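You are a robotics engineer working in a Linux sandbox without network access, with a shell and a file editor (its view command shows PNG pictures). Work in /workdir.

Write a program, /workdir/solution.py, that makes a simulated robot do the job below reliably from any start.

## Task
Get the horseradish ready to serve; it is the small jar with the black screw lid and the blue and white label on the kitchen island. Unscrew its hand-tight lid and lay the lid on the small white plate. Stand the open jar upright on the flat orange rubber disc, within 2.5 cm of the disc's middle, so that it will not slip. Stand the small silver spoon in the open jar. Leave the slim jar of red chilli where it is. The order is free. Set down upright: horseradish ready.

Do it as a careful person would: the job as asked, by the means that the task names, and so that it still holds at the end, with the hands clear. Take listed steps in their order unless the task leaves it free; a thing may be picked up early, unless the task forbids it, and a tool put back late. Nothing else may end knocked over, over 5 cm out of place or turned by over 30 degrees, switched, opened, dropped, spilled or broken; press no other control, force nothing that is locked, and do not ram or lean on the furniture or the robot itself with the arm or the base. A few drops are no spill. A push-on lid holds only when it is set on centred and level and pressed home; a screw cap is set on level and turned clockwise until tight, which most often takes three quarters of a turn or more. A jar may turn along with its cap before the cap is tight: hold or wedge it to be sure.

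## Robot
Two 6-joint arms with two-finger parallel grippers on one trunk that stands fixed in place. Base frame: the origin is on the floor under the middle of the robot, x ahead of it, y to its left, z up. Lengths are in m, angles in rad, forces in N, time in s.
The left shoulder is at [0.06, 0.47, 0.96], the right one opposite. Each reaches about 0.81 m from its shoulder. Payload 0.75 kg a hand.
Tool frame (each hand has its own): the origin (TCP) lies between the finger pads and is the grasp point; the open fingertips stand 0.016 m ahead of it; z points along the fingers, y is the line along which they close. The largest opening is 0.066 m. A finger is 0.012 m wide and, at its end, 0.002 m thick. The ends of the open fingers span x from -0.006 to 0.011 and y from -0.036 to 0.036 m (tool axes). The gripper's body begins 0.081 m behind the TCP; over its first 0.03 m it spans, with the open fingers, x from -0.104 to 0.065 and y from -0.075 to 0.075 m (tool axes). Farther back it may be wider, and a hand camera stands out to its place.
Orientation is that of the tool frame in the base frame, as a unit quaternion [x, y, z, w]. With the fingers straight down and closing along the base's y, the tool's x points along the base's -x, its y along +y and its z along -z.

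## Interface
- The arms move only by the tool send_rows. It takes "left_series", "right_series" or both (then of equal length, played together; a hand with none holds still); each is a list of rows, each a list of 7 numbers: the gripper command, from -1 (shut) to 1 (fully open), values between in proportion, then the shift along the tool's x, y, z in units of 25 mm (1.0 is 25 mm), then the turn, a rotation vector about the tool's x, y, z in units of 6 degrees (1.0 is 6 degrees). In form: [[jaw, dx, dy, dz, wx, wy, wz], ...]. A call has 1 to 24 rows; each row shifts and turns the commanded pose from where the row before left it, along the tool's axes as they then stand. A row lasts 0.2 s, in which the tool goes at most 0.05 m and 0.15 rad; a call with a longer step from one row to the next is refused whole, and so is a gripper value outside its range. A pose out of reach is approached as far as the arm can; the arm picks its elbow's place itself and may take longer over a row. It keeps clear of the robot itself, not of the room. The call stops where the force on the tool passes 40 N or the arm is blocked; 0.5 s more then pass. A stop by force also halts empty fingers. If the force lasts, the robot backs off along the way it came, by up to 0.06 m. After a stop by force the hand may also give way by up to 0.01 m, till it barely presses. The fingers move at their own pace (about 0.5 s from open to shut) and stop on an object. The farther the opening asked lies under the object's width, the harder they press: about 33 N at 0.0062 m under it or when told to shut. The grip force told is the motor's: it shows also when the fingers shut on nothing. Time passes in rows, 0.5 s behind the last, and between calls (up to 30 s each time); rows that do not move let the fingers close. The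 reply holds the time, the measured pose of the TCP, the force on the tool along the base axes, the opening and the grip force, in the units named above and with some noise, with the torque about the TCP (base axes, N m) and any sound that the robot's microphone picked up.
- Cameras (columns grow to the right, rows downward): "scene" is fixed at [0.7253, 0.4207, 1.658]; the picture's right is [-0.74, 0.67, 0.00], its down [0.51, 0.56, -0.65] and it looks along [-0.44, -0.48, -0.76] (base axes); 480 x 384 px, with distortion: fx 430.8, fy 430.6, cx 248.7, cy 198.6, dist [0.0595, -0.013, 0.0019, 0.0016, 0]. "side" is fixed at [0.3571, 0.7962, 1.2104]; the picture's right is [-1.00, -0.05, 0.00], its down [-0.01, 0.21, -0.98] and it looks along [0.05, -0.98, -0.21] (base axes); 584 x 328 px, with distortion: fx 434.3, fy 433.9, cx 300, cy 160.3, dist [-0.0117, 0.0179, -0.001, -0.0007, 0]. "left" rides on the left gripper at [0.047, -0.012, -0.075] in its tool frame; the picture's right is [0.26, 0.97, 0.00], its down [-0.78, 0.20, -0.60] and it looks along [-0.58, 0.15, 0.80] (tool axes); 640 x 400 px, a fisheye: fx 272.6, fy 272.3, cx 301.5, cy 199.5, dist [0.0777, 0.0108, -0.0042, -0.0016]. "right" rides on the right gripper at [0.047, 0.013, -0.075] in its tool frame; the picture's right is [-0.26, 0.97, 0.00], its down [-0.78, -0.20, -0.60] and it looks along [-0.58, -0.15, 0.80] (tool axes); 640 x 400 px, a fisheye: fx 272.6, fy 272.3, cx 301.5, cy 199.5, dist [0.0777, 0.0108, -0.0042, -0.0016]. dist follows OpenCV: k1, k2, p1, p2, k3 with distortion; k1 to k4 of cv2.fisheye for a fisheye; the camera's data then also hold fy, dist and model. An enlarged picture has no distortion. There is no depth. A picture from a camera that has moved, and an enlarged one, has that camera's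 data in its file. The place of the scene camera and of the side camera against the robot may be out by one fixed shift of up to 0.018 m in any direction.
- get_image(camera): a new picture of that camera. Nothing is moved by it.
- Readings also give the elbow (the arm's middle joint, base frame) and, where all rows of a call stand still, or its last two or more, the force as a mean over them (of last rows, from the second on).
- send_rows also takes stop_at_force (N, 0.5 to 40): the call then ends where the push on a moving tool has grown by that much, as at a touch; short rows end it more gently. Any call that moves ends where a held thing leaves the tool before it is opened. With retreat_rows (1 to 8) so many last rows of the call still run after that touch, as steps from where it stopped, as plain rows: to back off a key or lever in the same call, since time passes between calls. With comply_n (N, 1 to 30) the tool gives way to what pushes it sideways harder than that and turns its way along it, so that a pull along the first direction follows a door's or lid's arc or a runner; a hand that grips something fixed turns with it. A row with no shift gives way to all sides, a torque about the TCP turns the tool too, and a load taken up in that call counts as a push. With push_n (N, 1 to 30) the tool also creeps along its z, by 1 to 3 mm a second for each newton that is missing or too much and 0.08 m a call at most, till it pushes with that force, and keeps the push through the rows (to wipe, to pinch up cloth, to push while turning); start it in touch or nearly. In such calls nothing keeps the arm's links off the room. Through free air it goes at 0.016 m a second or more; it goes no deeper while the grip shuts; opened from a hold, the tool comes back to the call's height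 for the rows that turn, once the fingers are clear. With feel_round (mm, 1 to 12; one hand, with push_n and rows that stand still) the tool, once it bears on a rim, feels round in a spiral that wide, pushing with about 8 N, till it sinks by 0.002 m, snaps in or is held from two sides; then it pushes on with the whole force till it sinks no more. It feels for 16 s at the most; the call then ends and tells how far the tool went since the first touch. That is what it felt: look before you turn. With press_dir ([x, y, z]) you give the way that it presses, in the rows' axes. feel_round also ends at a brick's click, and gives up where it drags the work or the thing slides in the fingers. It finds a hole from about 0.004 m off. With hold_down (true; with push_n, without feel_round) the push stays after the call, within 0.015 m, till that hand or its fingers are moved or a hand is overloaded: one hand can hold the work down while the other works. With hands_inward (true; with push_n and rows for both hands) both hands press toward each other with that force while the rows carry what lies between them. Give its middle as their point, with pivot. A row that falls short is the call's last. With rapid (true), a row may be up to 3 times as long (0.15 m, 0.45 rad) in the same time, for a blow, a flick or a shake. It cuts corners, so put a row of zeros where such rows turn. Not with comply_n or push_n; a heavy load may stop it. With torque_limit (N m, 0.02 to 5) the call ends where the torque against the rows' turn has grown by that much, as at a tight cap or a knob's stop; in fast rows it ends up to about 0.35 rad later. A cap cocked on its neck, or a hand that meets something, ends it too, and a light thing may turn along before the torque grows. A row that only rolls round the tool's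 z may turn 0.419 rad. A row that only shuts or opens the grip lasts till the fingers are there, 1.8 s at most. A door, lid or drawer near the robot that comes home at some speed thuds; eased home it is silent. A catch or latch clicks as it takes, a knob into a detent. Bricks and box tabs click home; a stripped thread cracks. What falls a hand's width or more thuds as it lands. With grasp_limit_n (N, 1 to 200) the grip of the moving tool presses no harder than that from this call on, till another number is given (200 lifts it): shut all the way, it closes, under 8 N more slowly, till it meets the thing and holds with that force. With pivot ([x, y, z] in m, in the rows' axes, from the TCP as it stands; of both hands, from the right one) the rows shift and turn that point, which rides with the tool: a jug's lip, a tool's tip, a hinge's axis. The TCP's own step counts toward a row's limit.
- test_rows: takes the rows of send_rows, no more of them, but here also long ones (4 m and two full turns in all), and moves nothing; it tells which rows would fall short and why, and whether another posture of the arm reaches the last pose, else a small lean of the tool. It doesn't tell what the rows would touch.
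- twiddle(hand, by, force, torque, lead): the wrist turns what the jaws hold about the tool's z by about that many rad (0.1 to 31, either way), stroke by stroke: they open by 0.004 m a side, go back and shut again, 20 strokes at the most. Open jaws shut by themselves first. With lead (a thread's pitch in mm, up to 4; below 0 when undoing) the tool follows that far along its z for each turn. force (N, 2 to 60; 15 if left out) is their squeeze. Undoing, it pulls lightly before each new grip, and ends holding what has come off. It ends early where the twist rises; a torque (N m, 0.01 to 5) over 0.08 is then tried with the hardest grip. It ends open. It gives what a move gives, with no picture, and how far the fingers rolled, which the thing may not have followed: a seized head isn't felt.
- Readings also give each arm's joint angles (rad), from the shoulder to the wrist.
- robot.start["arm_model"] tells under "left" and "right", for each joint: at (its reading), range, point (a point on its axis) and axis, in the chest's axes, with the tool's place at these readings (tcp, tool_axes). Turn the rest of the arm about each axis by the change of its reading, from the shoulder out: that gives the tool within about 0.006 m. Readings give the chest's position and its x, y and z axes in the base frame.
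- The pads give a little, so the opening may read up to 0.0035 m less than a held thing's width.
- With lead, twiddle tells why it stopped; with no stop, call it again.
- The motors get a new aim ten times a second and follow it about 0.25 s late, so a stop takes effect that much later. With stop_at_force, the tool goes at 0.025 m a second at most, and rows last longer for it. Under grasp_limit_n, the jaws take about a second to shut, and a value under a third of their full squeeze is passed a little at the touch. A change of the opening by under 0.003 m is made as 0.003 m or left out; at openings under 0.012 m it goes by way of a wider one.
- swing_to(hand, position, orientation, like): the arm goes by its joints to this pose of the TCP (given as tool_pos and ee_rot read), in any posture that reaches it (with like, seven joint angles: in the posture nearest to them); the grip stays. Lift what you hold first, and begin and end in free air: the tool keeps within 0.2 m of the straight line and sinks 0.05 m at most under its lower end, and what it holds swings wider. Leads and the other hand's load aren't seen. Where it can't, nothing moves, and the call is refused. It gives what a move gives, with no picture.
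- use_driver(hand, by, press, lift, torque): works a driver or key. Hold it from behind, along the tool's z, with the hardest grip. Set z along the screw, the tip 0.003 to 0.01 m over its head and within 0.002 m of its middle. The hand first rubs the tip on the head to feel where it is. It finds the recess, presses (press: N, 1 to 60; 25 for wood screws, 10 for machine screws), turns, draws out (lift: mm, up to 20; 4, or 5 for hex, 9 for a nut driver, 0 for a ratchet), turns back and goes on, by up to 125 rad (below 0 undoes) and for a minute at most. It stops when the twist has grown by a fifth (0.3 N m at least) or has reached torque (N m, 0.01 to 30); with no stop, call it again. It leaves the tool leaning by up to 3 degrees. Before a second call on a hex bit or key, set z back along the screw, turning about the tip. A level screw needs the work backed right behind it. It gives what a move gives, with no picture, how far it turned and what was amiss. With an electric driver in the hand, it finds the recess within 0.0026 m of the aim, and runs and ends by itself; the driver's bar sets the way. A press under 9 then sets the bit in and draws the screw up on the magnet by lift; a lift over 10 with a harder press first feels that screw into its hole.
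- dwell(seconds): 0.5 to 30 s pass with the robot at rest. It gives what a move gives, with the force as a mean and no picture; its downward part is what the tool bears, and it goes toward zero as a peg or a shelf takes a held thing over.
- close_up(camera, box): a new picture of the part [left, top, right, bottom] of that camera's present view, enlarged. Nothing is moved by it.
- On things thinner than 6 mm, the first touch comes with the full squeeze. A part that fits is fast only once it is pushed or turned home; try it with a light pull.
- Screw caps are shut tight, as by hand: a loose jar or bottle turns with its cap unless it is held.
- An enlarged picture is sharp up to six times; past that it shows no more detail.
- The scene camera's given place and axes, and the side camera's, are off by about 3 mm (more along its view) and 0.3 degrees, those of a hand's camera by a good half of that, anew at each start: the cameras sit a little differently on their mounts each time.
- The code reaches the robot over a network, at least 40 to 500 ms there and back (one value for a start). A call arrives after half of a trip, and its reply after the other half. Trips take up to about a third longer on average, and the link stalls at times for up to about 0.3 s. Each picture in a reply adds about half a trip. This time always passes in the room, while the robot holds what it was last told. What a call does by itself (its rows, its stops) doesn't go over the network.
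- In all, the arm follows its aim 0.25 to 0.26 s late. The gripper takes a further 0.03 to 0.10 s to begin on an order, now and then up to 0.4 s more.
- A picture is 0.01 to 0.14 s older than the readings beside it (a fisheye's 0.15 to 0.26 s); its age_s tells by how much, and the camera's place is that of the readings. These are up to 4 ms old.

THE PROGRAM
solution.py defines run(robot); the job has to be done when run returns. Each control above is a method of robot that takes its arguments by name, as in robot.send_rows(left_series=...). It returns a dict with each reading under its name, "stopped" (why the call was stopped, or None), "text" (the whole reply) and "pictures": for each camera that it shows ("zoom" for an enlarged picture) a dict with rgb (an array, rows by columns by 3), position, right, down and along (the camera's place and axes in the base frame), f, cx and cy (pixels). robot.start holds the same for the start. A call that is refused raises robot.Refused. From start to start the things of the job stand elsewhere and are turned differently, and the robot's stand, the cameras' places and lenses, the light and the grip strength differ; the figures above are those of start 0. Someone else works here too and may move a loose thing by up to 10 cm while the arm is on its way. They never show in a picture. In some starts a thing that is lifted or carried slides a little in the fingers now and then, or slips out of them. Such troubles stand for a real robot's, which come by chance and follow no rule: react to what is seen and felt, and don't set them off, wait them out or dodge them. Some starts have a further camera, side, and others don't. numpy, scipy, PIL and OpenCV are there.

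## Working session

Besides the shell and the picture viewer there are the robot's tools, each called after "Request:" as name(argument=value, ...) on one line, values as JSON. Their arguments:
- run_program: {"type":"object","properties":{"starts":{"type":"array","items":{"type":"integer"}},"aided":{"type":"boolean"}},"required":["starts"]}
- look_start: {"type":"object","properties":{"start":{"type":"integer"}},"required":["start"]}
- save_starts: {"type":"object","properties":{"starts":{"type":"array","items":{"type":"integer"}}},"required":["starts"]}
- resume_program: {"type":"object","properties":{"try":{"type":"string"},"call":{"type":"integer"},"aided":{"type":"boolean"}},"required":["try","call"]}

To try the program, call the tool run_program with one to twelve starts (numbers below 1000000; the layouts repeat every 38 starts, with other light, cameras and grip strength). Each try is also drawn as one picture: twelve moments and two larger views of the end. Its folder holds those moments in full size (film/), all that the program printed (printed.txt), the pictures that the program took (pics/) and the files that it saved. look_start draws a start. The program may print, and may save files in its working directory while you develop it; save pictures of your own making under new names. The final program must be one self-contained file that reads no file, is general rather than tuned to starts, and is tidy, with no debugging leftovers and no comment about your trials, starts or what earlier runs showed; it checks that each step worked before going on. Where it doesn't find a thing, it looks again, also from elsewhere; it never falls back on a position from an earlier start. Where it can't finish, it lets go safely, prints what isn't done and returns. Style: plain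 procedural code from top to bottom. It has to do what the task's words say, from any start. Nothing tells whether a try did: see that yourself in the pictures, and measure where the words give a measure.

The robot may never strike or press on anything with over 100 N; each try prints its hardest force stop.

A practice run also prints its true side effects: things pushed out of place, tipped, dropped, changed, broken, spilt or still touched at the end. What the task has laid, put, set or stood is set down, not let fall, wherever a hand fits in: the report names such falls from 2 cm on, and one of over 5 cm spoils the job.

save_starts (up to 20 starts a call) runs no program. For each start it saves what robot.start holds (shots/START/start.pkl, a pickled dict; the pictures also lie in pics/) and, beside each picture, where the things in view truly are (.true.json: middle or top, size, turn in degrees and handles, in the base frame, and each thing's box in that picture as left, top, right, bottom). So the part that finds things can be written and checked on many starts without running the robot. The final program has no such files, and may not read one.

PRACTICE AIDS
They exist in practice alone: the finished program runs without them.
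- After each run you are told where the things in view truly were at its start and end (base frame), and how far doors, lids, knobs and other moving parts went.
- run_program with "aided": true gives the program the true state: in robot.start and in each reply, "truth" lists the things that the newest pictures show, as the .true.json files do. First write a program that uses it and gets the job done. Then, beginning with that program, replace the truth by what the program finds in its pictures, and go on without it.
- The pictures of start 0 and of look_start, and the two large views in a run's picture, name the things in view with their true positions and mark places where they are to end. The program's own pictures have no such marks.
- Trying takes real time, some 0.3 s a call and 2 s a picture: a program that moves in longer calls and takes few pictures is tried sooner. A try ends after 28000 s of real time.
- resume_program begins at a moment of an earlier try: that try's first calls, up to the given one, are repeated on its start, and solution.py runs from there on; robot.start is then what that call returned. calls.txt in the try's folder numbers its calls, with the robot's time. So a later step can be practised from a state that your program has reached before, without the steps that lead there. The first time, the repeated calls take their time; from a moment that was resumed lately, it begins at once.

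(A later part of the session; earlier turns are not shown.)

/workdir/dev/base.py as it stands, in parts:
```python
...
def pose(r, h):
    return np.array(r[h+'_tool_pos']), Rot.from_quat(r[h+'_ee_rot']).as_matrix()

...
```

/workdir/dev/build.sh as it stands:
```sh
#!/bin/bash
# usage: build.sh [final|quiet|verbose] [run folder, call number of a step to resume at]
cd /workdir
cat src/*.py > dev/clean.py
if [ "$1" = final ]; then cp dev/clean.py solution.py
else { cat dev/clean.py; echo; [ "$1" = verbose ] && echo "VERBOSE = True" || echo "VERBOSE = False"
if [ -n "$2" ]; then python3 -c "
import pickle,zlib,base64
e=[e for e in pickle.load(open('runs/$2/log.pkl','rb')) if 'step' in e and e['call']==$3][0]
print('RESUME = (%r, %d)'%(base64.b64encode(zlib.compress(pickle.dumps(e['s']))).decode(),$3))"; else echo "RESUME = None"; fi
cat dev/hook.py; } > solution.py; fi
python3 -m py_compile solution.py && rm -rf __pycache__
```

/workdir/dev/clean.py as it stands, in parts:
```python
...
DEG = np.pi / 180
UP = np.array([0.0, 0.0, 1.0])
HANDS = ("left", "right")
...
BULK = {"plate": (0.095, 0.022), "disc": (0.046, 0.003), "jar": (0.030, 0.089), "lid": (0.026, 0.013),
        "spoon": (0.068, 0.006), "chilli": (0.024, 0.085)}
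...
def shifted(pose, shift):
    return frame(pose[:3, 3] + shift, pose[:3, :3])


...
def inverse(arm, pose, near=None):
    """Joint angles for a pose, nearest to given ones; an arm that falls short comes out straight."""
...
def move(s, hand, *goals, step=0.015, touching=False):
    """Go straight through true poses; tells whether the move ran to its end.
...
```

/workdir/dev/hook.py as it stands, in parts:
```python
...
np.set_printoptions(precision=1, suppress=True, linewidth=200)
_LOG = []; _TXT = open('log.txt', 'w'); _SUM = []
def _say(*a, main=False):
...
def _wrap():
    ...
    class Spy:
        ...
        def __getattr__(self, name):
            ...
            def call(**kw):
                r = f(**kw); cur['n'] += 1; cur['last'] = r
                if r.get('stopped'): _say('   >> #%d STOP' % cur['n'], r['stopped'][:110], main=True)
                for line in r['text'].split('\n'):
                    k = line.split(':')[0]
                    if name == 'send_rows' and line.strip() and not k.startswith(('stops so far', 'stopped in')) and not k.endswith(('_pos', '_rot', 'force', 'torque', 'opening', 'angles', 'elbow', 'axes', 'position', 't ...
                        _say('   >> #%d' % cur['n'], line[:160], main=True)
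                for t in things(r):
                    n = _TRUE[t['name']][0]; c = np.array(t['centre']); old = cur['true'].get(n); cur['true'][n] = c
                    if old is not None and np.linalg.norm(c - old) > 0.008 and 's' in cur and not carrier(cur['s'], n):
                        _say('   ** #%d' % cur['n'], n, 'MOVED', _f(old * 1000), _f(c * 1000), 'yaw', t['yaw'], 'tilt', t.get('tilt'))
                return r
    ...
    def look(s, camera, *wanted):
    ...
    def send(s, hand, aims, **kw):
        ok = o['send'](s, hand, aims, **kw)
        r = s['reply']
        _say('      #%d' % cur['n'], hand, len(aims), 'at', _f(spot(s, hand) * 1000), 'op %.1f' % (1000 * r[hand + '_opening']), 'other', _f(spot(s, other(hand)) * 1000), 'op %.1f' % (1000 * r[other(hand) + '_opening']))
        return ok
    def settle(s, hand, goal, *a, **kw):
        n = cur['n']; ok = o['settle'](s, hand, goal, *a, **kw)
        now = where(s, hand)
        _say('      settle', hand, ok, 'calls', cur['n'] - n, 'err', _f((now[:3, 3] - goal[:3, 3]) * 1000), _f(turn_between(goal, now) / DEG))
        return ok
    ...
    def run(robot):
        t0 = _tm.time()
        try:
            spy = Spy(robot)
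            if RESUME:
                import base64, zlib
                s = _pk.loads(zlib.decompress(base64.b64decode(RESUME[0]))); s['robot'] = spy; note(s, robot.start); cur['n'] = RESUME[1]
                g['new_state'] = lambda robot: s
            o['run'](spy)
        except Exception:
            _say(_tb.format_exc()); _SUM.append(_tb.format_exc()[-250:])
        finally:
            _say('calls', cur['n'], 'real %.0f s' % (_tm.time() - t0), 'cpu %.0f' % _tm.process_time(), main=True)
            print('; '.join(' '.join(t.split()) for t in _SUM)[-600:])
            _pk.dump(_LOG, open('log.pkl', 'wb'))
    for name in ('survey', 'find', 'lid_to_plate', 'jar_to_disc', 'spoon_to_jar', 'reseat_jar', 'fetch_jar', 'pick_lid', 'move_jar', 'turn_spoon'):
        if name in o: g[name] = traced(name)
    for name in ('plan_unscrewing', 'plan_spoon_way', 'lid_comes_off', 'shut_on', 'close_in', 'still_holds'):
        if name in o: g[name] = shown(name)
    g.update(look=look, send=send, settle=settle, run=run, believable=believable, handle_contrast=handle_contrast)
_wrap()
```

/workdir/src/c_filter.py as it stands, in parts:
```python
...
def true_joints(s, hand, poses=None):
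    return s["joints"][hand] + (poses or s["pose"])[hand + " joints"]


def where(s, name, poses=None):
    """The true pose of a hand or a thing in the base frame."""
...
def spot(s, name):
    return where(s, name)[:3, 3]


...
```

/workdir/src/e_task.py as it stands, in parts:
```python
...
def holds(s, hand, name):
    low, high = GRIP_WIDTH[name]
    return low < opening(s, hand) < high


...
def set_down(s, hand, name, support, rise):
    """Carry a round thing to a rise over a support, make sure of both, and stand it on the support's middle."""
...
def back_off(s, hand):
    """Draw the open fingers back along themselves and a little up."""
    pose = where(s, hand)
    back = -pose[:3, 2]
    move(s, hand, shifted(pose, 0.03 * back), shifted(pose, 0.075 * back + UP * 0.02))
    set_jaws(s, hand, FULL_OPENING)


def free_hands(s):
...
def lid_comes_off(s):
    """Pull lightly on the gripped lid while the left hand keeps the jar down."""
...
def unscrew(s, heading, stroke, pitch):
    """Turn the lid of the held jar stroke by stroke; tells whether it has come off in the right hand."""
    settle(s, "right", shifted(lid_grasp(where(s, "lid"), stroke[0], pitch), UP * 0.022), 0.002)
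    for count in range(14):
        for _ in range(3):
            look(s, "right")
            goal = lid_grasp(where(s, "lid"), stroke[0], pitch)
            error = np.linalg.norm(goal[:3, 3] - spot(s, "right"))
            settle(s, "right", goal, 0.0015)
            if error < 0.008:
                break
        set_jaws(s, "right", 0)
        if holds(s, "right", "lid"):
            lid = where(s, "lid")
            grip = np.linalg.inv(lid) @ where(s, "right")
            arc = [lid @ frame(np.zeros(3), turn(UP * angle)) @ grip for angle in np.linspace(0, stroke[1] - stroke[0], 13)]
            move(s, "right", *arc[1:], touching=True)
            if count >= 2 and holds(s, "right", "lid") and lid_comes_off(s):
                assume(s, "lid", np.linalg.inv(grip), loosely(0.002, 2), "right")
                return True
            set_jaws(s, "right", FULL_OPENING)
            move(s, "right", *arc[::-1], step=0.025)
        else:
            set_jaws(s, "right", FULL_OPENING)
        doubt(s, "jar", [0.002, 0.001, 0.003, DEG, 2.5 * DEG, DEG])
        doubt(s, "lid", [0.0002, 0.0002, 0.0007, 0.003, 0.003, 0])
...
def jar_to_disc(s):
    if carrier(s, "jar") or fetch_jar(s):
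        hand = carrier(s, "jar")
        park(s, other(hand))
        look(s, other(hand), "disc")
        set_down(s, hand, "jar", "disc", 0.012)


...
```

```bash
cd /workdir; cut -c1-210 runs/009_start14/log.txt
```

```text
== survey #0
L1 #1 t0 s | plate+92 disc+96 spoon+77 | 
      #2 right 16 at [398.2 -231.4 1130.3] op 65.9 other [286.0 53.4 1128.3] op 65.9
L2 #3 t7 r | plate+100 disc+100 lid+88 chill+85 | inn[-0.8 -3.0 0.3 -4.3 -2.2 5.0] ERR jar[0.0 -0.5 -0.1] t0
      #4 left 18 at [397.5 233.2 1131.7] op 65.9 other [397.7 -234.8 1130.5] op 65.9
L3 #5 t14 l | disc+96 spoon+80 chill+56 | inn[2.5 2.1 1.5 1.4 -2.5 1.0] ERR jar[0.9 0.4 -0.1] t0
== lid_to_plate #5
   plan_unscrewing -> 1.00 -70.0 [ 74. 130.] 65.0
      #6 right 12 at [458.6 -192.8 1047.7] op 65.9 other [400.1 235.5 1133.1] op 65.9
L4 #7 t18 r | disc+97 jar+59/15/85 lid+87 spoon+81 | inn[2.6 -0.9 -3.0 -0.0 -0.5 -0.3] ERR jar[2.5 -0.7 -0.1] t0
      #8 left 22 at [436.7 -56.9 992.8] op 65.9 other [461.7 -193.2 1045.4] op 65.9
L5 #9 t25 l | disc+94 jar+69/55/56 | inn[-1.3 -2.9 -5.4 0.3 -0.8 -0.4] ERR jar[3.8 0.3 -0.0] t0
      #10 left 9 at [454.8 -100.5 942.5] op 65.9 other [462.7 -192.3 1045.5] op 65.9
      settle left True calls 1 err [-1.2 0.4 -0.5] [-0.1 -0.2 0.1]
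L6 #11 t29 l | disc+98 jar+77/76/61 | inn[0.1 -0.1 0.3 0.2 0.0 0.1] ERR jar[3.4 0.9 0.0] t0
      #12 left 8 at [472.3 -152.6 932.1] op 65.9 other [462.2 -191.7 1045.5] op 65.9
      #13 left 5 at [471.8 -150.9 926.1] op 65.9 other [462.1 -191.8 1045.5] op 65.9
      #14 left 5 at [472.7 -151.4 933.9] op 65.9 other [462.1 -191.8 1045.5] op 65.9
      #15 left 5 at [472.4 -150.9 932.6] op 65.9 other [462.1 -191.8 1045.6] op 65.9
      #16 left 5 at [473.1 -149.2 931.3] op 65.9 other [462.0 -191.9 1045.6] op 65.9
      settle left True calls 5 err [-0.3 -0.1 0.3] [-0.2 0.3 -0.7]
   close_in -> True
      #17 left 1 at [473.3 -148.9 931.1] op 57.6 other [462.0 -191.9 1045.6] op 65.9
   shut_on -> True
      #18 left 8 at [473.6 -149.5 930.8] op 57.6 other [462.0 -191.9 1045.8] op 65.9
L7 #19 t42 l | disc+100 jar+65/84/74 | inn[-0.1 -0.4 0.2 -0.0 -0.0 0.0] ERR jar[3.7 1.1 0.2] t0
      #20 right 8 at [471.2 -153.3 1014.8] op 65.9 other [473.4 -149.9 931.1] op 57.6
      settle right True calls 1 err [-1.3 0.2 0.9] [-0.1 0.1 0.1]
L8 #21 t46 r | disc+90 jar+33/26/78 lid+90 spoon-33 | inn[0.9 -1.4 -0.2 -0.0 -0.1 0.0] ERR jar[3.3 0.8 0.4] t0
      #22 right 6 at [473.3 -153.8 991.1] op 65.9 other [473.2 -150.1 931.2] op 57.6
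      settle right True calls 1 err [1.0 0.5 -0.9] [0.0 0.1 -0.3]
L9 #23 t50 r | jar+33/23/66 lid+78 spoon-16 | inn[0.0 0.3 -0.0 -0.0 0.0 0.0] ERR jar[3.3 0.7 0.4] t0
      #24 right 5 at [471.9 -154.3 989.0] op 65.9 other [473.1 -150.3 931.2] op 57.6
      #25 right 5 at [472.5 -153.9 993.6] op 65.9 other [473.1 -150.3 931.2] op 57.6
      #26 right 5 at [472.4 -153.2 992.4] op 65.9 other [473.1 -150.3 931.2] op 57.6
      settle right True calls 3 err [0.1 1.2 0.3] [0.2 -0.0 0.3]
      #27 right 1 at [472.2 -153.1 992.5] op 49.0 other [473.2 -150.2 931.2] op 57.6
      #28 right 16 at [475.0 -152.3 991.9] op 49.0 other [474.4 -149.5 931.9] op 57.6
      #29 right 1 at [475.3 -152.4 992.6] op 65.9 other [474.5 -149.5 931.6] op 57.6
      #30 right 17 at [473.4 -152.7 991.3] op 65.9 other [474.5 -149.4 931.6] op 57.6
L10 #31 t67 l | disc+100 jar+65/77/51 | inn[0.0 -0.0 0.1 0.0 0.0 -0.0] ERR jar[3.2 0.8 0.7] t0
L11 #32 t67 r | jar+25/16/77 lid+84 spoon-20 | inn[-0.1 0.5 -0.4 0.1 0.0 0.0] ERR jar[3.8 0.4 1.0] t0
      #33 right 5 at [474.4 -152.4 996.4] op 65.9 other [474.8 -149.6 931.9] op 57.6
      #34 right 5 at [472.7 -153.4 992.0] op 65.9 other [474.8 -149.6 931.8] op 57.6
      settle right True calls 2 err [-0.8 -0.4 -0.7] [0.3 -0.3 0.2]
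      #35 right 1 at [472.5 -153.3 992.1] op 49.4 other [474.9 -149.6 931.9] op 57.6
      #36 right 16 at [476.3 -152.9 991.5] op 49.4 other [475.0 -149.6 932.2] op 57.6
      #37 right 1 at [476.0 -153.2 991.6] op 65.9 other [474.8 -149.4 931.8] op 57.6
      #38 right 17 at [472.5 -153.4 992.1] op 65.9 other [474.9 -149.5 931.8] op 57.6
L12 #39 t85 l | disc+100 jar+55/81/61 | inn[0.0 0.1 -0.0 0.0 0.0 0.0] ERR jar[3.6 0.9 1.1] t0
L13 #40 t85 r | jar+38/16/87 lid+88 spoon-20 | inn[-0.0 0.4 -0.3 0.1 -0.0 0.0] ERR jar[3.8 0.5 1.3] t0
      #41 right 5 at [472.0 -153.4 993.2] op 65.9 other [475.0 -149.6 931.9] op 57.6
      #42 right 5 at [474.1 -152.5 993.0] op 65.9 other [475.0 -149.6 931.9] op 57.6
      settle right True calls 2 err [0.6 -0.0 -0.1] [-0.0 -0.1 -0.0]
      #43 right 1 at [473.4 -151.8 993.1] op 49.6 other [475.5 -149.4 932.0] op 57.4
      #44 right 16 at [478.1 -150.3 992.1] op 49.6 other [477.4 -148.3 932.2] op 57.4
   >> #45 STOP stopped in row 6 (right hand): the force on the tool passed its limit at 40 N (the readings are from after the
      #45 right 6 at [479.4 -149.5 993.0] op 49.6 other [478.8 -147.7 933.4] op 57.4
      #46 right 5 at [477.3 -150.7 992.4] op 49.6 other [477.0 -148.4 932.3] op 57.4
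   lid_comes_off -> False
      #47 right 1 at [477.4 -151.0 992.2] op 65.5 other [478.1 -147.8 932.4] op 57.4
      #48 right 17 at [472.3 -153.2 991.6] op 65.5 other [478.2 -147.7 932.3] op 57.4
L14 #49 t105 l | disc+100 jar+48/77/71 | inn[0.0 0.1 -0.1 0.0 -0.0 0.0] ERR jar[2.9 1.0 0.8] t2
L15 #50 t105 r | jar+47/6/79 lid+87 spoon-16 | inn[-0.1 0.3 -0.4 0.1 -0.1 0.0] ERR jar[3.2 0.8 1.3] t2
      #51 right 5 at [477.6 -149.9 992.6] op 65.5 other [478.6 -147.7 932.5] op 57.4
      #52 right 5 at [478.3 -149.0 993.9] op 65.5 other [478.6 -147.7 932.5] op 57.4
      settle right True calls 2 err [0.3 0.3 -0.2] [-0.2 0.1 -0.2]
      #53 right 1 at [477.5 -148.6 994.3] op 49.6 other [478.4 -147.9 932.6] op 57.4
      #54 right 16 at [481.1 -147.8 993.4] op 49.6 other [479.9 -147.5 933.7] op 57.4
   >> #55 STOP stopped in row 6 (right hand): the force on the tool passed its limit at 40 N (the readings are from after the
      #55 right 7 at [482.9 -146.8 994.4] op 49.6 other [481.4 -146.4 934.7] op 57.4
      #56 right 5 at [480.4 -148.1 993.2] op 49.6 other [479.3 -147.4 933.3] op 57.4
   lid_comes_off -> False
      #57 right 1 at [480.0 -148.6 993.2] op 65.5 other [479.3 -147.5 933.4] op 57.4
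      #58 right 17 at [475.4 -149.2 992.9] op 65.5 other [479.7 -147.3 933.3] op 57.4
L16 #59 t126 l | disc+96 jar+56/82/68 | inn[0.0 0.1 -0.1 0.0 0.0 0.0] ERR jar[2.6 1.0 1.9] t3
L17 #60 t126 r | jar+46/9/87 lid+88 spoon-26 | inn[-0.1 0.4 -0.2 0.1 -0.2 0.0] ERR jar[2.7 0.8 2.2] t3
      #61 right 5 at [481.6 -147.5 994.0] op 65.5 other [479.9 -147.2 933.5] op 57.4
      settle right True calls 1 err [1.0 -0.0 -1.1] [0.0 0.0 -0.3]
      #62 right 1 at [480.8 -147.0 994.1] op 49.2 other [480.4 -147.0 933.5] op 57.4
      #63 right 16 at [483.8 -146.5 995.1] op 49.0 other [481.4 -146.2 933.7] op 57.4
      #64 right 6 at [483.4 -147.4 1013.4] op 49.0 other [481.5 -146.3 934.0] op 57.4
      #65 right 7 at [483.9 -147.7 1029.2] op 49.0 other [481.4 -146.4 933.7] op 57.4
   lid_comes_off -> True
L18 #66 t140 r | disc+91 ojar+67/28/36 lid+95 | inn[0.4 -0.9 1.3 -1.3 0.4 -0.1] ERR jar[1.1 0.1 2.5] t4 lid[2.4 -0.6 -0.6] t4
   still_holds -> True
      #68 right 25 at [544.5 -295.0 954.2] op 49.0 other [479.8 -147.3 933.8] op 57.4
L19 #69 t148 r | ojar+64/0/62 lid+92 | inn[0.7 0.5 1.5 0.7 0.5 -0.3] ERR jar[1.0 0.0 2.4] t4 lid[1.7 -1.5 -2.2] t2
   still_holds -> True
L20 #70 t148 r MISSED {'plate'} | ojar+71/0/65 lid+90 | inn[0.0 -0.1 0.1 -0.0 0.1 0.0] ERR jar[1.0 -0.0 2.4] t4 lid[1.8 -1.4 -1.8] t2
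L21 #71 t148 s | plate+80 disc+96 ojar-17/29/47 lid+55 spoon+77 |  ERR jar[0.6 -0.3 3.0] t4 lid[1.5 -3.2 0.2] t2
      #72 right 7 at [544.1 -293.9 924.0] op 49.0 other [478.5 -147.5 934.1] op 57.4
      settle right True calls 1 err [0.1 -0.2 -0.1] [0.3 0.1 -0.2]
      #73 right 8 at [544.4 -294.2 924.1] op 49.2 other [478.4 -147.5 934.0] op 57.4
      #74 right 5 at [544.3 -294.2 924.4] op 49.0 other [478.4 -147.6 934.1] op 57.4
      #75 right 1 at [545.1 -293.5 924.5] op 61.9 other [478.3 -147.6 934.1] op 57.4
      #76 right 11 at [562.5 -318.7 1013.2] op 62.1 other [478.5 -147.7 934.0] op 57.4
      #77 right 1 at [562.8 -318.6 1013.0] op 65.9 other [478.5 -147.7 934.0] op 57.4
L22 #78 t164 r | plate+100 ojar+64/5/69 lid+87 | inn[0.9 2.0 2.4 0.0 -0.3 0.3] ERR jar[-0.0 0.6 3.5] t4
== jar_to_disc #78
      #79 right 19 at [397.0 -231.1 1128.9] op 65.9 other [477.8 -146.7 934.5] op 57.4
L23 #80 t171 r | plate+89 disc+80 ojar+44/14/56 lid+82 chill+58 | inn[-0.4 1.1 -2.5 -0.3 0.2 -0.2] ERR jar[-1.9 -0.6 3.5] t4
      #81 left 22 at [611.7 -54.7 937.6] op 57.4 other [396.6 -230.1 1126.3] op 65.9
L24 #82 t179 l | disc+56 ojar+69/85/62 | inn[1.1 1.9 -1.2 0.2 0.0 -0.1] ERR jar[1.1 -1.4 0.4] t4
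   still_holds -> True
L25 #83 t179 r | plate+96 disc+72 ojar+46/33/57 lid+67 chill-37 | inn[0.2 -0.2 -0.4 -0.1 -0.0 -0.1] ERR jar[-0.1 -0.3 1.1] t4
      #84 left 5 at [612.5 -59.0 937.7] op 57.4 other [397.6 -231.0 1126.0] op 65.9
      #85 left 5 at [611.8 -60.8 936.3] op 57.4 other [397.5 -231.0 1126.0] op 65.9
      #86 left 5 at [612.5 -62.5 936.2] op 57.4 other [397.5 -231.0 1126.0] op 65.9
      #87 left 5 at [611.7 -62.6 936.1] op 57.4 other [397.5 -231.0 1126.0] op 65.9
      #88 left 5 at [611.7 -64.1 936.0] op 57.4 other [397.5 -231.0 1126.0] op 65.9
      #89 left 5 at [610.6 -64.8 935.6] op 57.4 other [397.5 -231.0 1126.0] op 65.9
      settle left True calls 6 err [-1.9 0.8 -4.4] [-0.3 0.5 0.2]
   >> #90 STOP stopped in row 3 (left hand): the force on the tool passed its limit at 40 N (the readings are from after the 
      #90 left 8 at [609.4 -63.6 935.9] op 57.4 other [397.5 -231.0 1126.0] op 65.9
      #91 left 5 at [609.8 -63.4 935.7] op 57.4 other [397.5 -231.0 1125.9] op 65.9
      #92 left 1 at [609.8 -63.4 936.0] op 65.9 other [397.5 -231.0 1125.9] op 65.9
   >> #93 STOP stopped in row 3 (left hand): the force on the tool passed its limit at 40 N (the readings are from after the 
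      #93 left 10 at [604.2 -60.4 940.7] op 65.9 other [397.5 -231.0 1125.9] op 65.9
      #94 left 1 at [604.5 -60.7 940.9] op 65.9 other [397.5 -231.0 1125.9] op 65.9
L26 #95 t199 l | disc+67 ojar+53/81/56 | inn[-0.2 -0.4 -0.7 -0.1 -0.2 -0.0] ERR jar[-0.1 -0.6 0.5] t0
== survey #95
L28 #96 t199 s | plate+88 disc+71 ojar+46/29/47 lid+50 spoon+87 |  ERR jar[-0.1 -1.5 0.6] t0
L29 #97 t199 r | plate+95 disc+53 ojar+61/41/55 lid+70 chill-39 | inn[-0.2 0.0 -0.3 -0.0 -0.1 -0.0] ERR jar[-0.1 -1.4 0.7] t0
      #99 left 28 at [398.9 236.8 1117.8] op 65.9 other [396.9 -230.8 1125.6] op 65.9
L30 #100 t212 l | disc+63 ojar-40/39/13 spoon+76 chill+50 | inn[-0.7 0.2 0.5 -0.2 0.1 -0.2] ERR jar[-0.3 -1.3 0.7] t0
== spoon_to_jar #100
   plan_spoon_way -> 0.87 -60.0 15.0
   plan_spoon_way -> 0.87 -60.0 15.0
   plan_spoon_way -> 0.91 -60.0 10.0
   plan_spoon_way -> 0.96 -60.0 5.0
      #101 left 15 at [522.1 205.3 963.8] op 65.9 other [396.7 -230.7 1125.6] op 65.9
L31 #102 t219 l | disc+67 ojar+55/59/27 spoon+89 | inn[1.0 -4.3 -3.8 0.4 0.1 -0.0] ERR jar[1.4 -2.7 0.7] t0
      #103 left 6 at [515.9 183.2 918.9] op 65.9 other [398.0 -231.9 1125.7] op 65.9
      #104 left 6 at [520.9 182.4 946.7] op 65.9 other [398.0 -231.9 1125.7] op 65.9
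      #105 left 5 at [522.5 182.7 929.3] op 65.9 other [398.0 -231.9 1125.7] op 65.9
      #106 left 5 at [518.2 185.1 936.7] op 65.9 other [398.0 -231.8 1125.7] op 65.9
      #107 left 5 at [523.1 183.2 933.6] op 65.9 other [398.0 -231.9 1125.7] op 65.9
      #108 left 5 at [519.1 186.3 935.9] op 65.9 other [398.0 -231.8 1125.7] op 65.9
      settle left True calls 6 err [-4.1 1.2 -4.6] [0.1 0.9 -0.3]
L32 #109 t230 l | disc+68 ojar+42/55/85 spoon+88 | inn[0.0 -0.8 -1.0 -0.1 0.1 0.1] ERR jar[1.6 -2.7 0.7] t0
      #110 left 6 at [520.7 185.8 916.0] op 65.9 other [398.1 -232.0 1125.8] op 65.9
      #111 left 5 at [524.1 182.6 921.7] op 65.9 other [398.1 -231.9 1125.8] op 65.9
      #112 left 5 at [519.9 182.7 916.1] op 65.9 other [398.1 -231.9 1125.8] op 65.9
      #113 left 5 at [526.5 182.6 924.9] op 65.9 other [398.1 -231.9 1125.8] op 65.9
      #114 left 5 at [521.9 184.1 918.8] op 65.9 other [398.1 -231.9 1125.8] op 65.9
      #115 left 5 at [523.6 184.7 916.8] op 65.9 other [398.1 -231.9 1125.8] op 65.9
      settle left True calls 6 err [0.2 0.1 -3.6] [-0.9 -0.3 -0.5]
   close_in -> True
      #116 left 1 at [523.3 185.0 917.0] op 30.0 other [398.1 -231.9 1125.8] op 65.9
      #117 left 8 at [523.2 185.5 914.0] op 31.4 other [398.1 -232.0 1125.8] op 65.9
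      #118 left 5 at [522.5 185.5 914.3] op 30.0 other [398.1 -231.9 1125.8] op 65.9
L33 #119 t247 l | disc+74 spoon+91 | inn[-0.1 0.1 0.8 -0.0 0.1 -0.0] ERR jar[1.5 -2.7 0.8] t0
      #120 left 1 at [522.9 185.8 915.5] op 10.6 other [398.0 -231.9 1125.8] op 65.9
   shut_on -> True
      #121 left 7 at [523.4 186.5 938.8] op 10.6 other [398.0 -231.9 1125.8] op 65.9
L34 #122 t251 l | spoon-70 | inn[0.0 0.0 0.0 0.0 0.0 0.0] ERR jar[1.5 -2.7 0.8] t0 spoon[4.8 -2.1 -0.7] t1
   still_holds -> True
   plan_spoon_way -> 0.91 -60.0 10.0
      #123 right 14 at [546.7 -202.7 1073.9] op 65.9 other [523.3 186.6 939.1] op 10.6
L35 #124 t255 r | disc+71 ojar+74/22/66 chill+49 | inn[0.0 1.5 -0.1 0.2 -0.1 -0.2] ERR jar[1.3 -2.9 0.8] t0 spoon[4.3 -1.9 -0.4] t1
      #127 left 51 at [571.7 -8.7 1122.2] op 10.6 other [547.3 -200.9 1074.8] op 65.9
L36 #128 t268 l | spoon+55 | inn[-0.0 -0.0 0.1 -0.0 -0.0 0.0] ERR jar[1.3 -2.9 0.8] t0 spoon[1.5 -3.8 2.2] t101
   still_holds -> True
L37 #129 t268 r | disc+68 ojar+57/28/61 spoon+63 chill+56 | inn[0.3 0.6 -0.3 0.0 -0.1 -0.2] ERR jar[1.4 -3.0 0.7] t0 spoon[0.1 -6.5 2.7] t101
      #130 left 7 at [591.1 -41.2 1119.2] op 10.6 other [547.6 -200.2 1074.7] op 65.9
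      #131 left 5 at [591.9 -40.2 1109.0] op 10.6 other [547.7 -200.1 1074.7] op 65.9
      #132 left 5 at [593.1 -40.0 1116.9] op 10.6 other [547.7 -200.1 1074.7] op 65.9
      #133 left 5 at [594.5 -38.7 1112.4] op 10.6 other [547.6 -200.0 1074.7] op 65.9
      settle left True calls 4 err [-0.1 -0.0 -0.0] [-0.1 -0.5 -0.1]
L38 #134 t278 l | spoon-41 | inn[0.0 0.0 0.0 0.0 0.0 0.0] ERR jar[1.4 -3.0 0.7] t0 spoon[1.1 -6.2 3.7] t100
   still_holds -> True
L39 #135 t278 r | disc+71 ojar+60/29/69 spoon+56 chill+59 | inn[0.2 0.0 -0.2 0.1 -0.0 -0.1] ERR jar[1.6 -3.2 0.7] t0 spoon[1.1 -5.0 3.5] t100
L40 #136 t278 s | plate+89 disc+76 ojar+49/36/53 lid+63 |  ERR jar[1.6 -3.1 0.7] t0 spoon[1.1 -5.0 2.5] t100
      #137 left 5 at [593.0 -40.5 1112.6] op 10.6 other [547.8 -200.0 1074.6] op 65.9
      #138 left 5 at [595.7 -38.8 1111.0] op 10.6 other [547.8 -200.0 1074.6] op 65.9
      #139 left 5 at [594.4 -39.7 1111.7] op 10.6 other [547.8 -200.0 1074.6] op 65.9
      #140 left 5 at [595.3 -39.5 1112.9] op 10.6 other [547.8 -200.0 1074.6] op 65.9
      #141 left 5 at [595.3 -39.4 1112.1] op 10.6 other [547.8 -199.9 1074.6] op 65.9
      #142 left 5 at [595.1 -39.3 1108.9] op 10.6 other [547.8 -199.9 1074.7] op 65.9
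      settle left True calls 6 err [0.1 -0.1 0.5] [-0.4 -0.9 -0.3]
L41 #143 t292 l |  | inn[0.0 0.0 0.0 0.0 0.0 0.0] ERR jar[1.6 -3.1 0.7] t0 spoon[0.6 -5.7 3.4] t101
   still_holds -> True
L42 #144 t292 r | disc+67 ojar+66/25/59 spoon+63 chill+57 | inn[-0.0 -0.0 -0.2 0.0 -0.0 -0.0] ERR jar[1.7 -3.2 0.6] t0 spoon[1.1 -5.2 2.3] t101
L43 #145 t292 s | plate+90 disc+75 ojar+44/30/52 lid+65 |  ERR jar[1.7 -3.2 0.6] t0 spoon[1.1 -5.2 2.3] t100
      #146 left 5 at [594.5 -40.1 1103.9] op 10.6 other [547.7 -199.9 1074.6] op 65.9
      #147 left 5 at [595.5 -39.5 1110.9] op 10.6 other [547.7 -199.9 1074.6] op 65.9
      #148 left 5 at [595.1 -39.2 1107.5] op 10.6 other [547.7 -199.9 1074.6] op 65.9
      #149 left 5 at [594.9 -39.1 1102.4] op 10.6 other [547.7 -199.9 1074.6] op 65.9
      #150 left 5 at [595.4 -39.0 1102.2] op 10.6 other [547.7 -199.9 1074.6] op 65.9
      #151 left 5 at [595.5 -38.7 1102.5] op 10.6 other [547.7 -199.9 1074.6] op 65.9
      settle left True calls 6 err [0.3 0.6 -2.8] [1.0 -0.1 0.0]
      #152 left 20 at [594.8 -51.3 1022.5] op 10.6 other [547.7 -199.9 1074.7] op 65.9
L44 #153 t311 r | disc+61 ojar+62/28/58 spoon-45 chill+52 | inn[0.1 -0.0 -0.1 0.1 0.0 -0.0] ERR jar[1.8 -3.2 0.6] t0 spoon[0.6 -4.9 2.1] t100
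      #154 left 1 at [594.9 -51.3 1022.5] op 29.6 other [547.8 -200.0 1074.6] op 65.9
      #155 left 10 at [554.7 6.9 1052.8] op 29.6 other [547.8 -200.0 1074.6] op 65.9
      #156 left 1 at [554.7 6.9 1052.7] op 65.5 other [547.8 -200.0 1074.6] op 65.9
L45 #157 t318 l | plate+92 disc+67 ojar+53/62/54 lid+96 handle 0.02 | inn[0.8 2.8 -0.5 -0.3 -0.0 0.1] ERR jar[2.0 -3.6 0.6] t0
L46 #158 t318 r | disc+68 ojar+67/25/48 chill+49 handle 0.88 | inn[0.0 0.1 -0.2 0.0 0.0 -0.0] ERR jar[2.0 -3.6 0.6] t0
== survey #158
L48 #159 t318 s | plate+84 disc+73 ojar+57/35/52 lid-45 handle 1.13 |  ERR jar[2.0 -3.5 0.6] t0
      #160 right 14 at [398.3 -231.6 1125.3] op 65.9 other [555.3 9.7 1052.6] op 65.5
L49 #161 t326 r | plate+84 disc+69 ojar+53/44/49 lid+63 chill+55 handle 1.09 | inn[-1.0 -0.2 0.2 -0.4 0.2 0.4] ERR jar[1.9 -3.5 0.6] t0
      #163 left 34 at [410.4 247.7 1128.5] op 65.5 other [397.4 -231.5 1126.0] op 65.9
L50 #164 t337 l | disc+61 ojar+45/33/19 chill-47 handle 0.05 | inn[-0.2 1.1 -1.0 0.4 -0.1 0.2] ERR jar[2.0 -3.4 0.6] t0
calls 164 real 1685 s cpu 86
```

View /workdir/runs/009_start14/film.png

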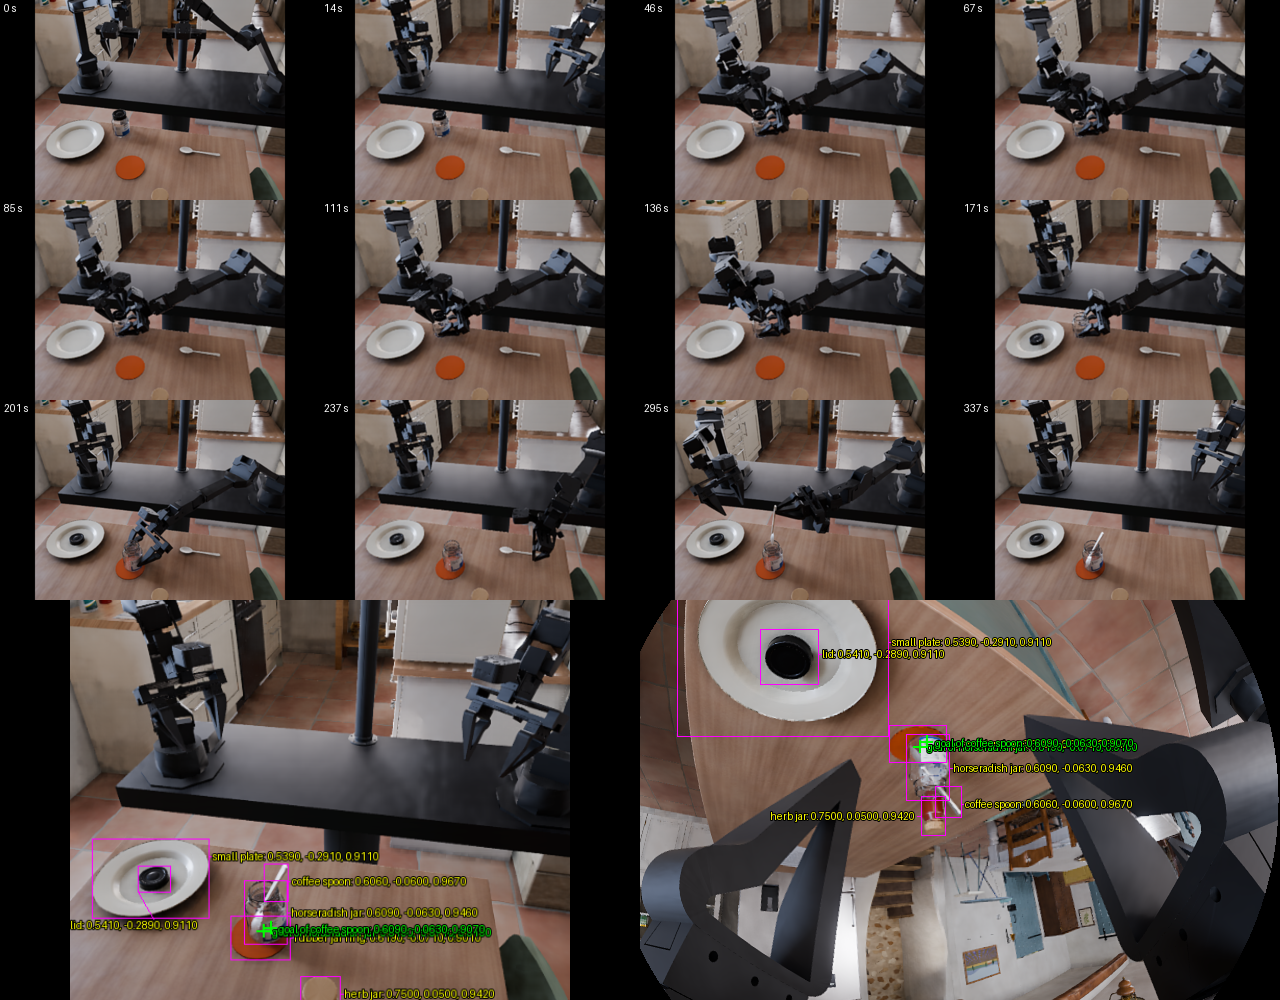

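```bash
cd /workdir; for r in 007_start0 007_start5 009_start2 009_start14; do f=runs/$r/log.txt; [ -f $f ] || f=runs/$r/printed.txt; echo $r $(grep -E "lid_comes_off|plan_unscr" $f | tr -s ' ' | tr '\n' ' '); done; grep -E "settle" runs/009_start2/log.txt | cut -c1-80 | tr -s ' ' | awk '{printf "%s %s; ", $2, $5}'; echo; grep -E "^L" runs/009_start2/log.txt | tail -22 | cut -c1-200
```

```text
007_start0 plan_unscrewing -> ['1.00', np.float64(-90.0), array([ 60., 120.]), np.float64(65.0)] lid_comes_off -> False lid_comes_off -> False lid_comes_off -> True
007_start5 plan_unscrewing -> ['0.96', np.float64(-115.0), array([35., 95.]), np.float64(65.0)] plan_unscrewing -> ['0.97', np.float64(-105.0), array([ 45., 105.]), np.float64(65.0)] lid_comes_off -> False lid_comes_off -> False lid_comes_off -> True
009_start2 plan_unscrewing -> 1.00 -90.0 [ 60. 120.] 65.0 lid_comes_off -> False lid_comes_off -> False lid_comes_off -> True
009_start14 plan_unscrewing -> 1.00 -70.0 [ 74. 130.] 65.0 lid_comes_off -> False lid_comes_off -> False lid_comes_off -> True
left 1; left 1; right 2; right 2; right 0; right 1; right 1; right 0; right 1; right 1; left 4; left 1; left 1; left 4; left 1; left 3; 
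L29 #85 t194 s | disc+74 ojar+78/0/46 spoon-40 |  ERR jar[-2.4 2.2 0.3] t0
L30 #86 t194 r | plate+96 disc+61 ojar+41/20/59 lid+85 chill-40 | inn[0.1 -0.2 -0.4 -0.0 -0.0 -0.1] ERR jar[-2.8 2.7 0.3] t0
L31 #88 t204 l | disc+58 ojar+41/34/39 spoon+74 chill+59 | inn[-1.1 0.6 -1.2 0.5 0.6 -0.6] ERR jar[-3.0 2.5 0.3] t0
L32 #90 t211 l | disc+71 ojar+47/41/32 spoon+73 | inn[0.2 -1.0 -0.7 -0.3 0.3 -0.0] ERR jar[-2.5 2.1 0.4] t0
L33 #92 t216 l | disc+66 ojar+41/30/82 spoon+90 | inn[0.3 -1.2 -0.7 -0.1 -0.1 -0.0] ERR jar[-2.0 1.7 0.5] t0
L34 #97 t224 l | disc+72 ojar+62/61/0 spoon+84 | inn[-0.2 -0.2 -0.1 -0.1 -0.0 -0.0] ERR jar[-1.9 1.7 0.5] t0
L35 #100 t229 l | ojar+48/16/70 | inn[0.0 -0.0 -0.2 0.0 0.0 0.0] ERR jar[-2.0 1.8 0.5] t0 spoon[-2.0 5.2 -0.4] t0
L36 #102 t233 r | disc+64 ojar+66/10/63 chill+51 | inn[-0.1 0.9 -0.5 0.2 -0.1 0.0] ERR jar[-2.2 1.6 0.5] t0 spoon[-2.1 5.2 -0.3] t0
L37 #105 t245 l |  | inn[0.0 0.0 0.0 0.0 0.0 0.0] ERR jar[-2.2 1.6 0.5] t0 spoon[-6.9 1.0 2.5] t90
L38 #106 t245 r | disc+60 ojar+60/16/58 spoon+52 chill+49 | inn[-0.1 0.4 -0.7 0.0 -0.1 0.0] ERR jar[-2.6 1.8 0.6] t0 spoon[-5.1 1.4 2.2] t90
L39 #111 t254 l |  | inn[0.0 0.0 0.0 0.0 0.0 0.0] ERR jar[-2.6 1.8 0.6] t0 spoon[-4.7 1.1 1.7] t89
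L40 #112 t254 r | disc+70 ojar+68/15/69 spoon+64 chill+48 | inn[0.1 0.0 -0.5 0.1 -0.0 0.0] ERR jar[-2.6 1.7 0.6] t0 spoon[-4.6 0.7 1.8] t89
L41 #113 t254 s | disc+75 ojar+78/0/40 spoon+71 |  ERR jar[-2.8 1.8 0.6] t0 spoon[-3.7 3.3 0.6] t89
L42 #115 t260 l |  | inn[0.0 0.0 0.0 0.0 0.0 0.0] ERR jar[-2.8 1.8 0.6] t0 spoon[-3.3 3.6 2.2] t89
L43 #116 t260 r | disc+64 ojar+71/14/59 spoon+64 chill-44 | inn[0.1 0.0 -0.3 0.1 -0.0 0.0] ERR jar[-2.8 1.8 0.6] t0 spoon[-3.1 3.6 1.5] t89
L44 #117 t260 s | disc+65 ojar+72/0/42 spoon+59 |  ERR jar[-2.7 1.8 0.6] t0 spoon[-3.4 3.3 1.7] t89
L45 #122 t274 r | disc+62 ojar+71/11/57 spoon+54 chill-45 | inn[0.1 0.0 -0.3 0.1 -0.0 0.0] ERR jar[-2.7 1.7 0.6] t0 spoon[-3.1 2.9 1.7] t89
L46 #126 t282 l | plate+50 disc+68 ojar+49/40/61 lid+70 handle 0.66 | inn[-0.8 0.9 1.5 -0.2 0.1 -0.2] ERR jar[-2.9 1.5 0.6] t0
L47 #127 t282 r | disc+62 ojar+63/12/63 chill+49 handle 1.16 | inn[0.1 -0.1 -0.2 0.0 -0.0 -0.0] ERR jar[-2.9 1.5 0.6] t0
L49 #128 t282 s | disc+73 ojar+72/0/45 handle 0.00 |  ERR jar[-2.9 1.4 0.6] t0
L50 #130 t290 r | plate+94 disc+68 ojar+39/15/58 lid+73 chill+54 handle 1.02 | inn[-0.3 -0.3 0.5 -0.2 0.1 -0.0] ERR jar[-2.9 1.5 0.7] t0
L51 #133 t300 l | disc+66 ojar-26/34/31 chill+51 handle 0.72 | inn[-0.4 1.0 -0.5 0.2 0.1 0.0] ERR jar[-2.9 1.6 0.7] t0
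```

```bash
cd /workdir; python3 - <<'E'
p='src/e_task.py'; t=open(p).read()
t=t.replace('''    for count in range(14):
        for _ in range(3):
            look(s, "right")''','''    turned = 0.0
    for _ in range(14):
        for _ in range(3):
            look(s, "right")''')
t=t.replace('''            if count >= 2 and holds(s, "right", "lid") and lid_comes_off(s):''','''            turned += stroke[1] - stroke[0]
            if turned > 275 * DEG and holds(s, "right", "lid") and lid_comes_off(s):''')
t=t.replace('''    pose = where(s, hand)
    back = -pose[:3, 2]
    move(s, hand, shifted(pose, 0.03 * back), shifted(pose, 0.075 * back + UP * 0.02))
''','''    pose = where(s, hand)
    back = -pose[:3, 2]
    for _ in range(3):
        if move(s, hand, shifted(pose, 0.03 * back), shifted(pose, 0.075 * back + UP * 0.02)):
            break
''')
t=t.replace('set_down(s, hand, "jar", "disc", 0.012)','set_down(s, hand, "jar", "disc", 0.022)')
open(p,'w').write(t)
p='dev/hook.py'; t=open(p).read()
t=t.replace('''    def settle(s, hand, goal, *a, **kw):''','''    def move(s, hand, *goals, **kw):
        m = dict(hand=hand, touching=kw.get('touching', False), load=[n for n in BULK if s['holder'].get(n) == hand], before=s['joints'][hand], lead=s['arm'][hand]['lead'].copy(), step=kw.get('step', .015), t0=s['reply']['time_s'])
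        ok = o['move'](s, hand, *goals, **kw)
        m.update(ok=ok, after=s['joints'][hand], call=cur['n'], t=s['reply']['time_s'], force=s['reply'][hand + '_force'], z=spot(s, hand)[2],
                 goal=inverse(s['arm'][hand], goals[-1] @ np.linalg.inv(s['pose'][hand]), true_joints(s, hand)) - s['pose'][hand + ' joints'],
                 aims=np.array([inverse(s['arm'][hand], a, s['joints'][hand]) for a in cur['aims']]))
        _MOVES.append(m)
        return ok
    def settle(s, hand, goal, *a, **kw):''')
t=t.replace('''        ok = o['send'](s, hand, aims, **kw)
''','''        cur['aims'] = aims
        ok = o['send'](s, hand, aims, **kw)
        _MOVES.append(dict(state=dict(s['joints']), aim={h: inverse(s['arm'][h], s['aim'][h], s['joints'][h]) for h in HANDS}, t=s['reply']['time_s'], call=cur['n'], hand=hand))
''')
t=t.replace("_LOG = []; ","_LOG = []; _MOVES = []; ")
t=t.replace("_pk.dump(_LOG, open('log.pkl', 'wb'))","_pk.dump(_LOG, open('log.pkl', 'wb')); _pk.dump(_MOVES, open('moves.pkl', 'wb'))")
t=t.replace("g.update(look=look,","g.update(move=move, look=look,")
t=t.replace("r['stopped'][:110]","r['stopped'][11:75]")
open(p,'w').write(t)
E
dev/build.sh quiet
```

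```text
(no output)
```

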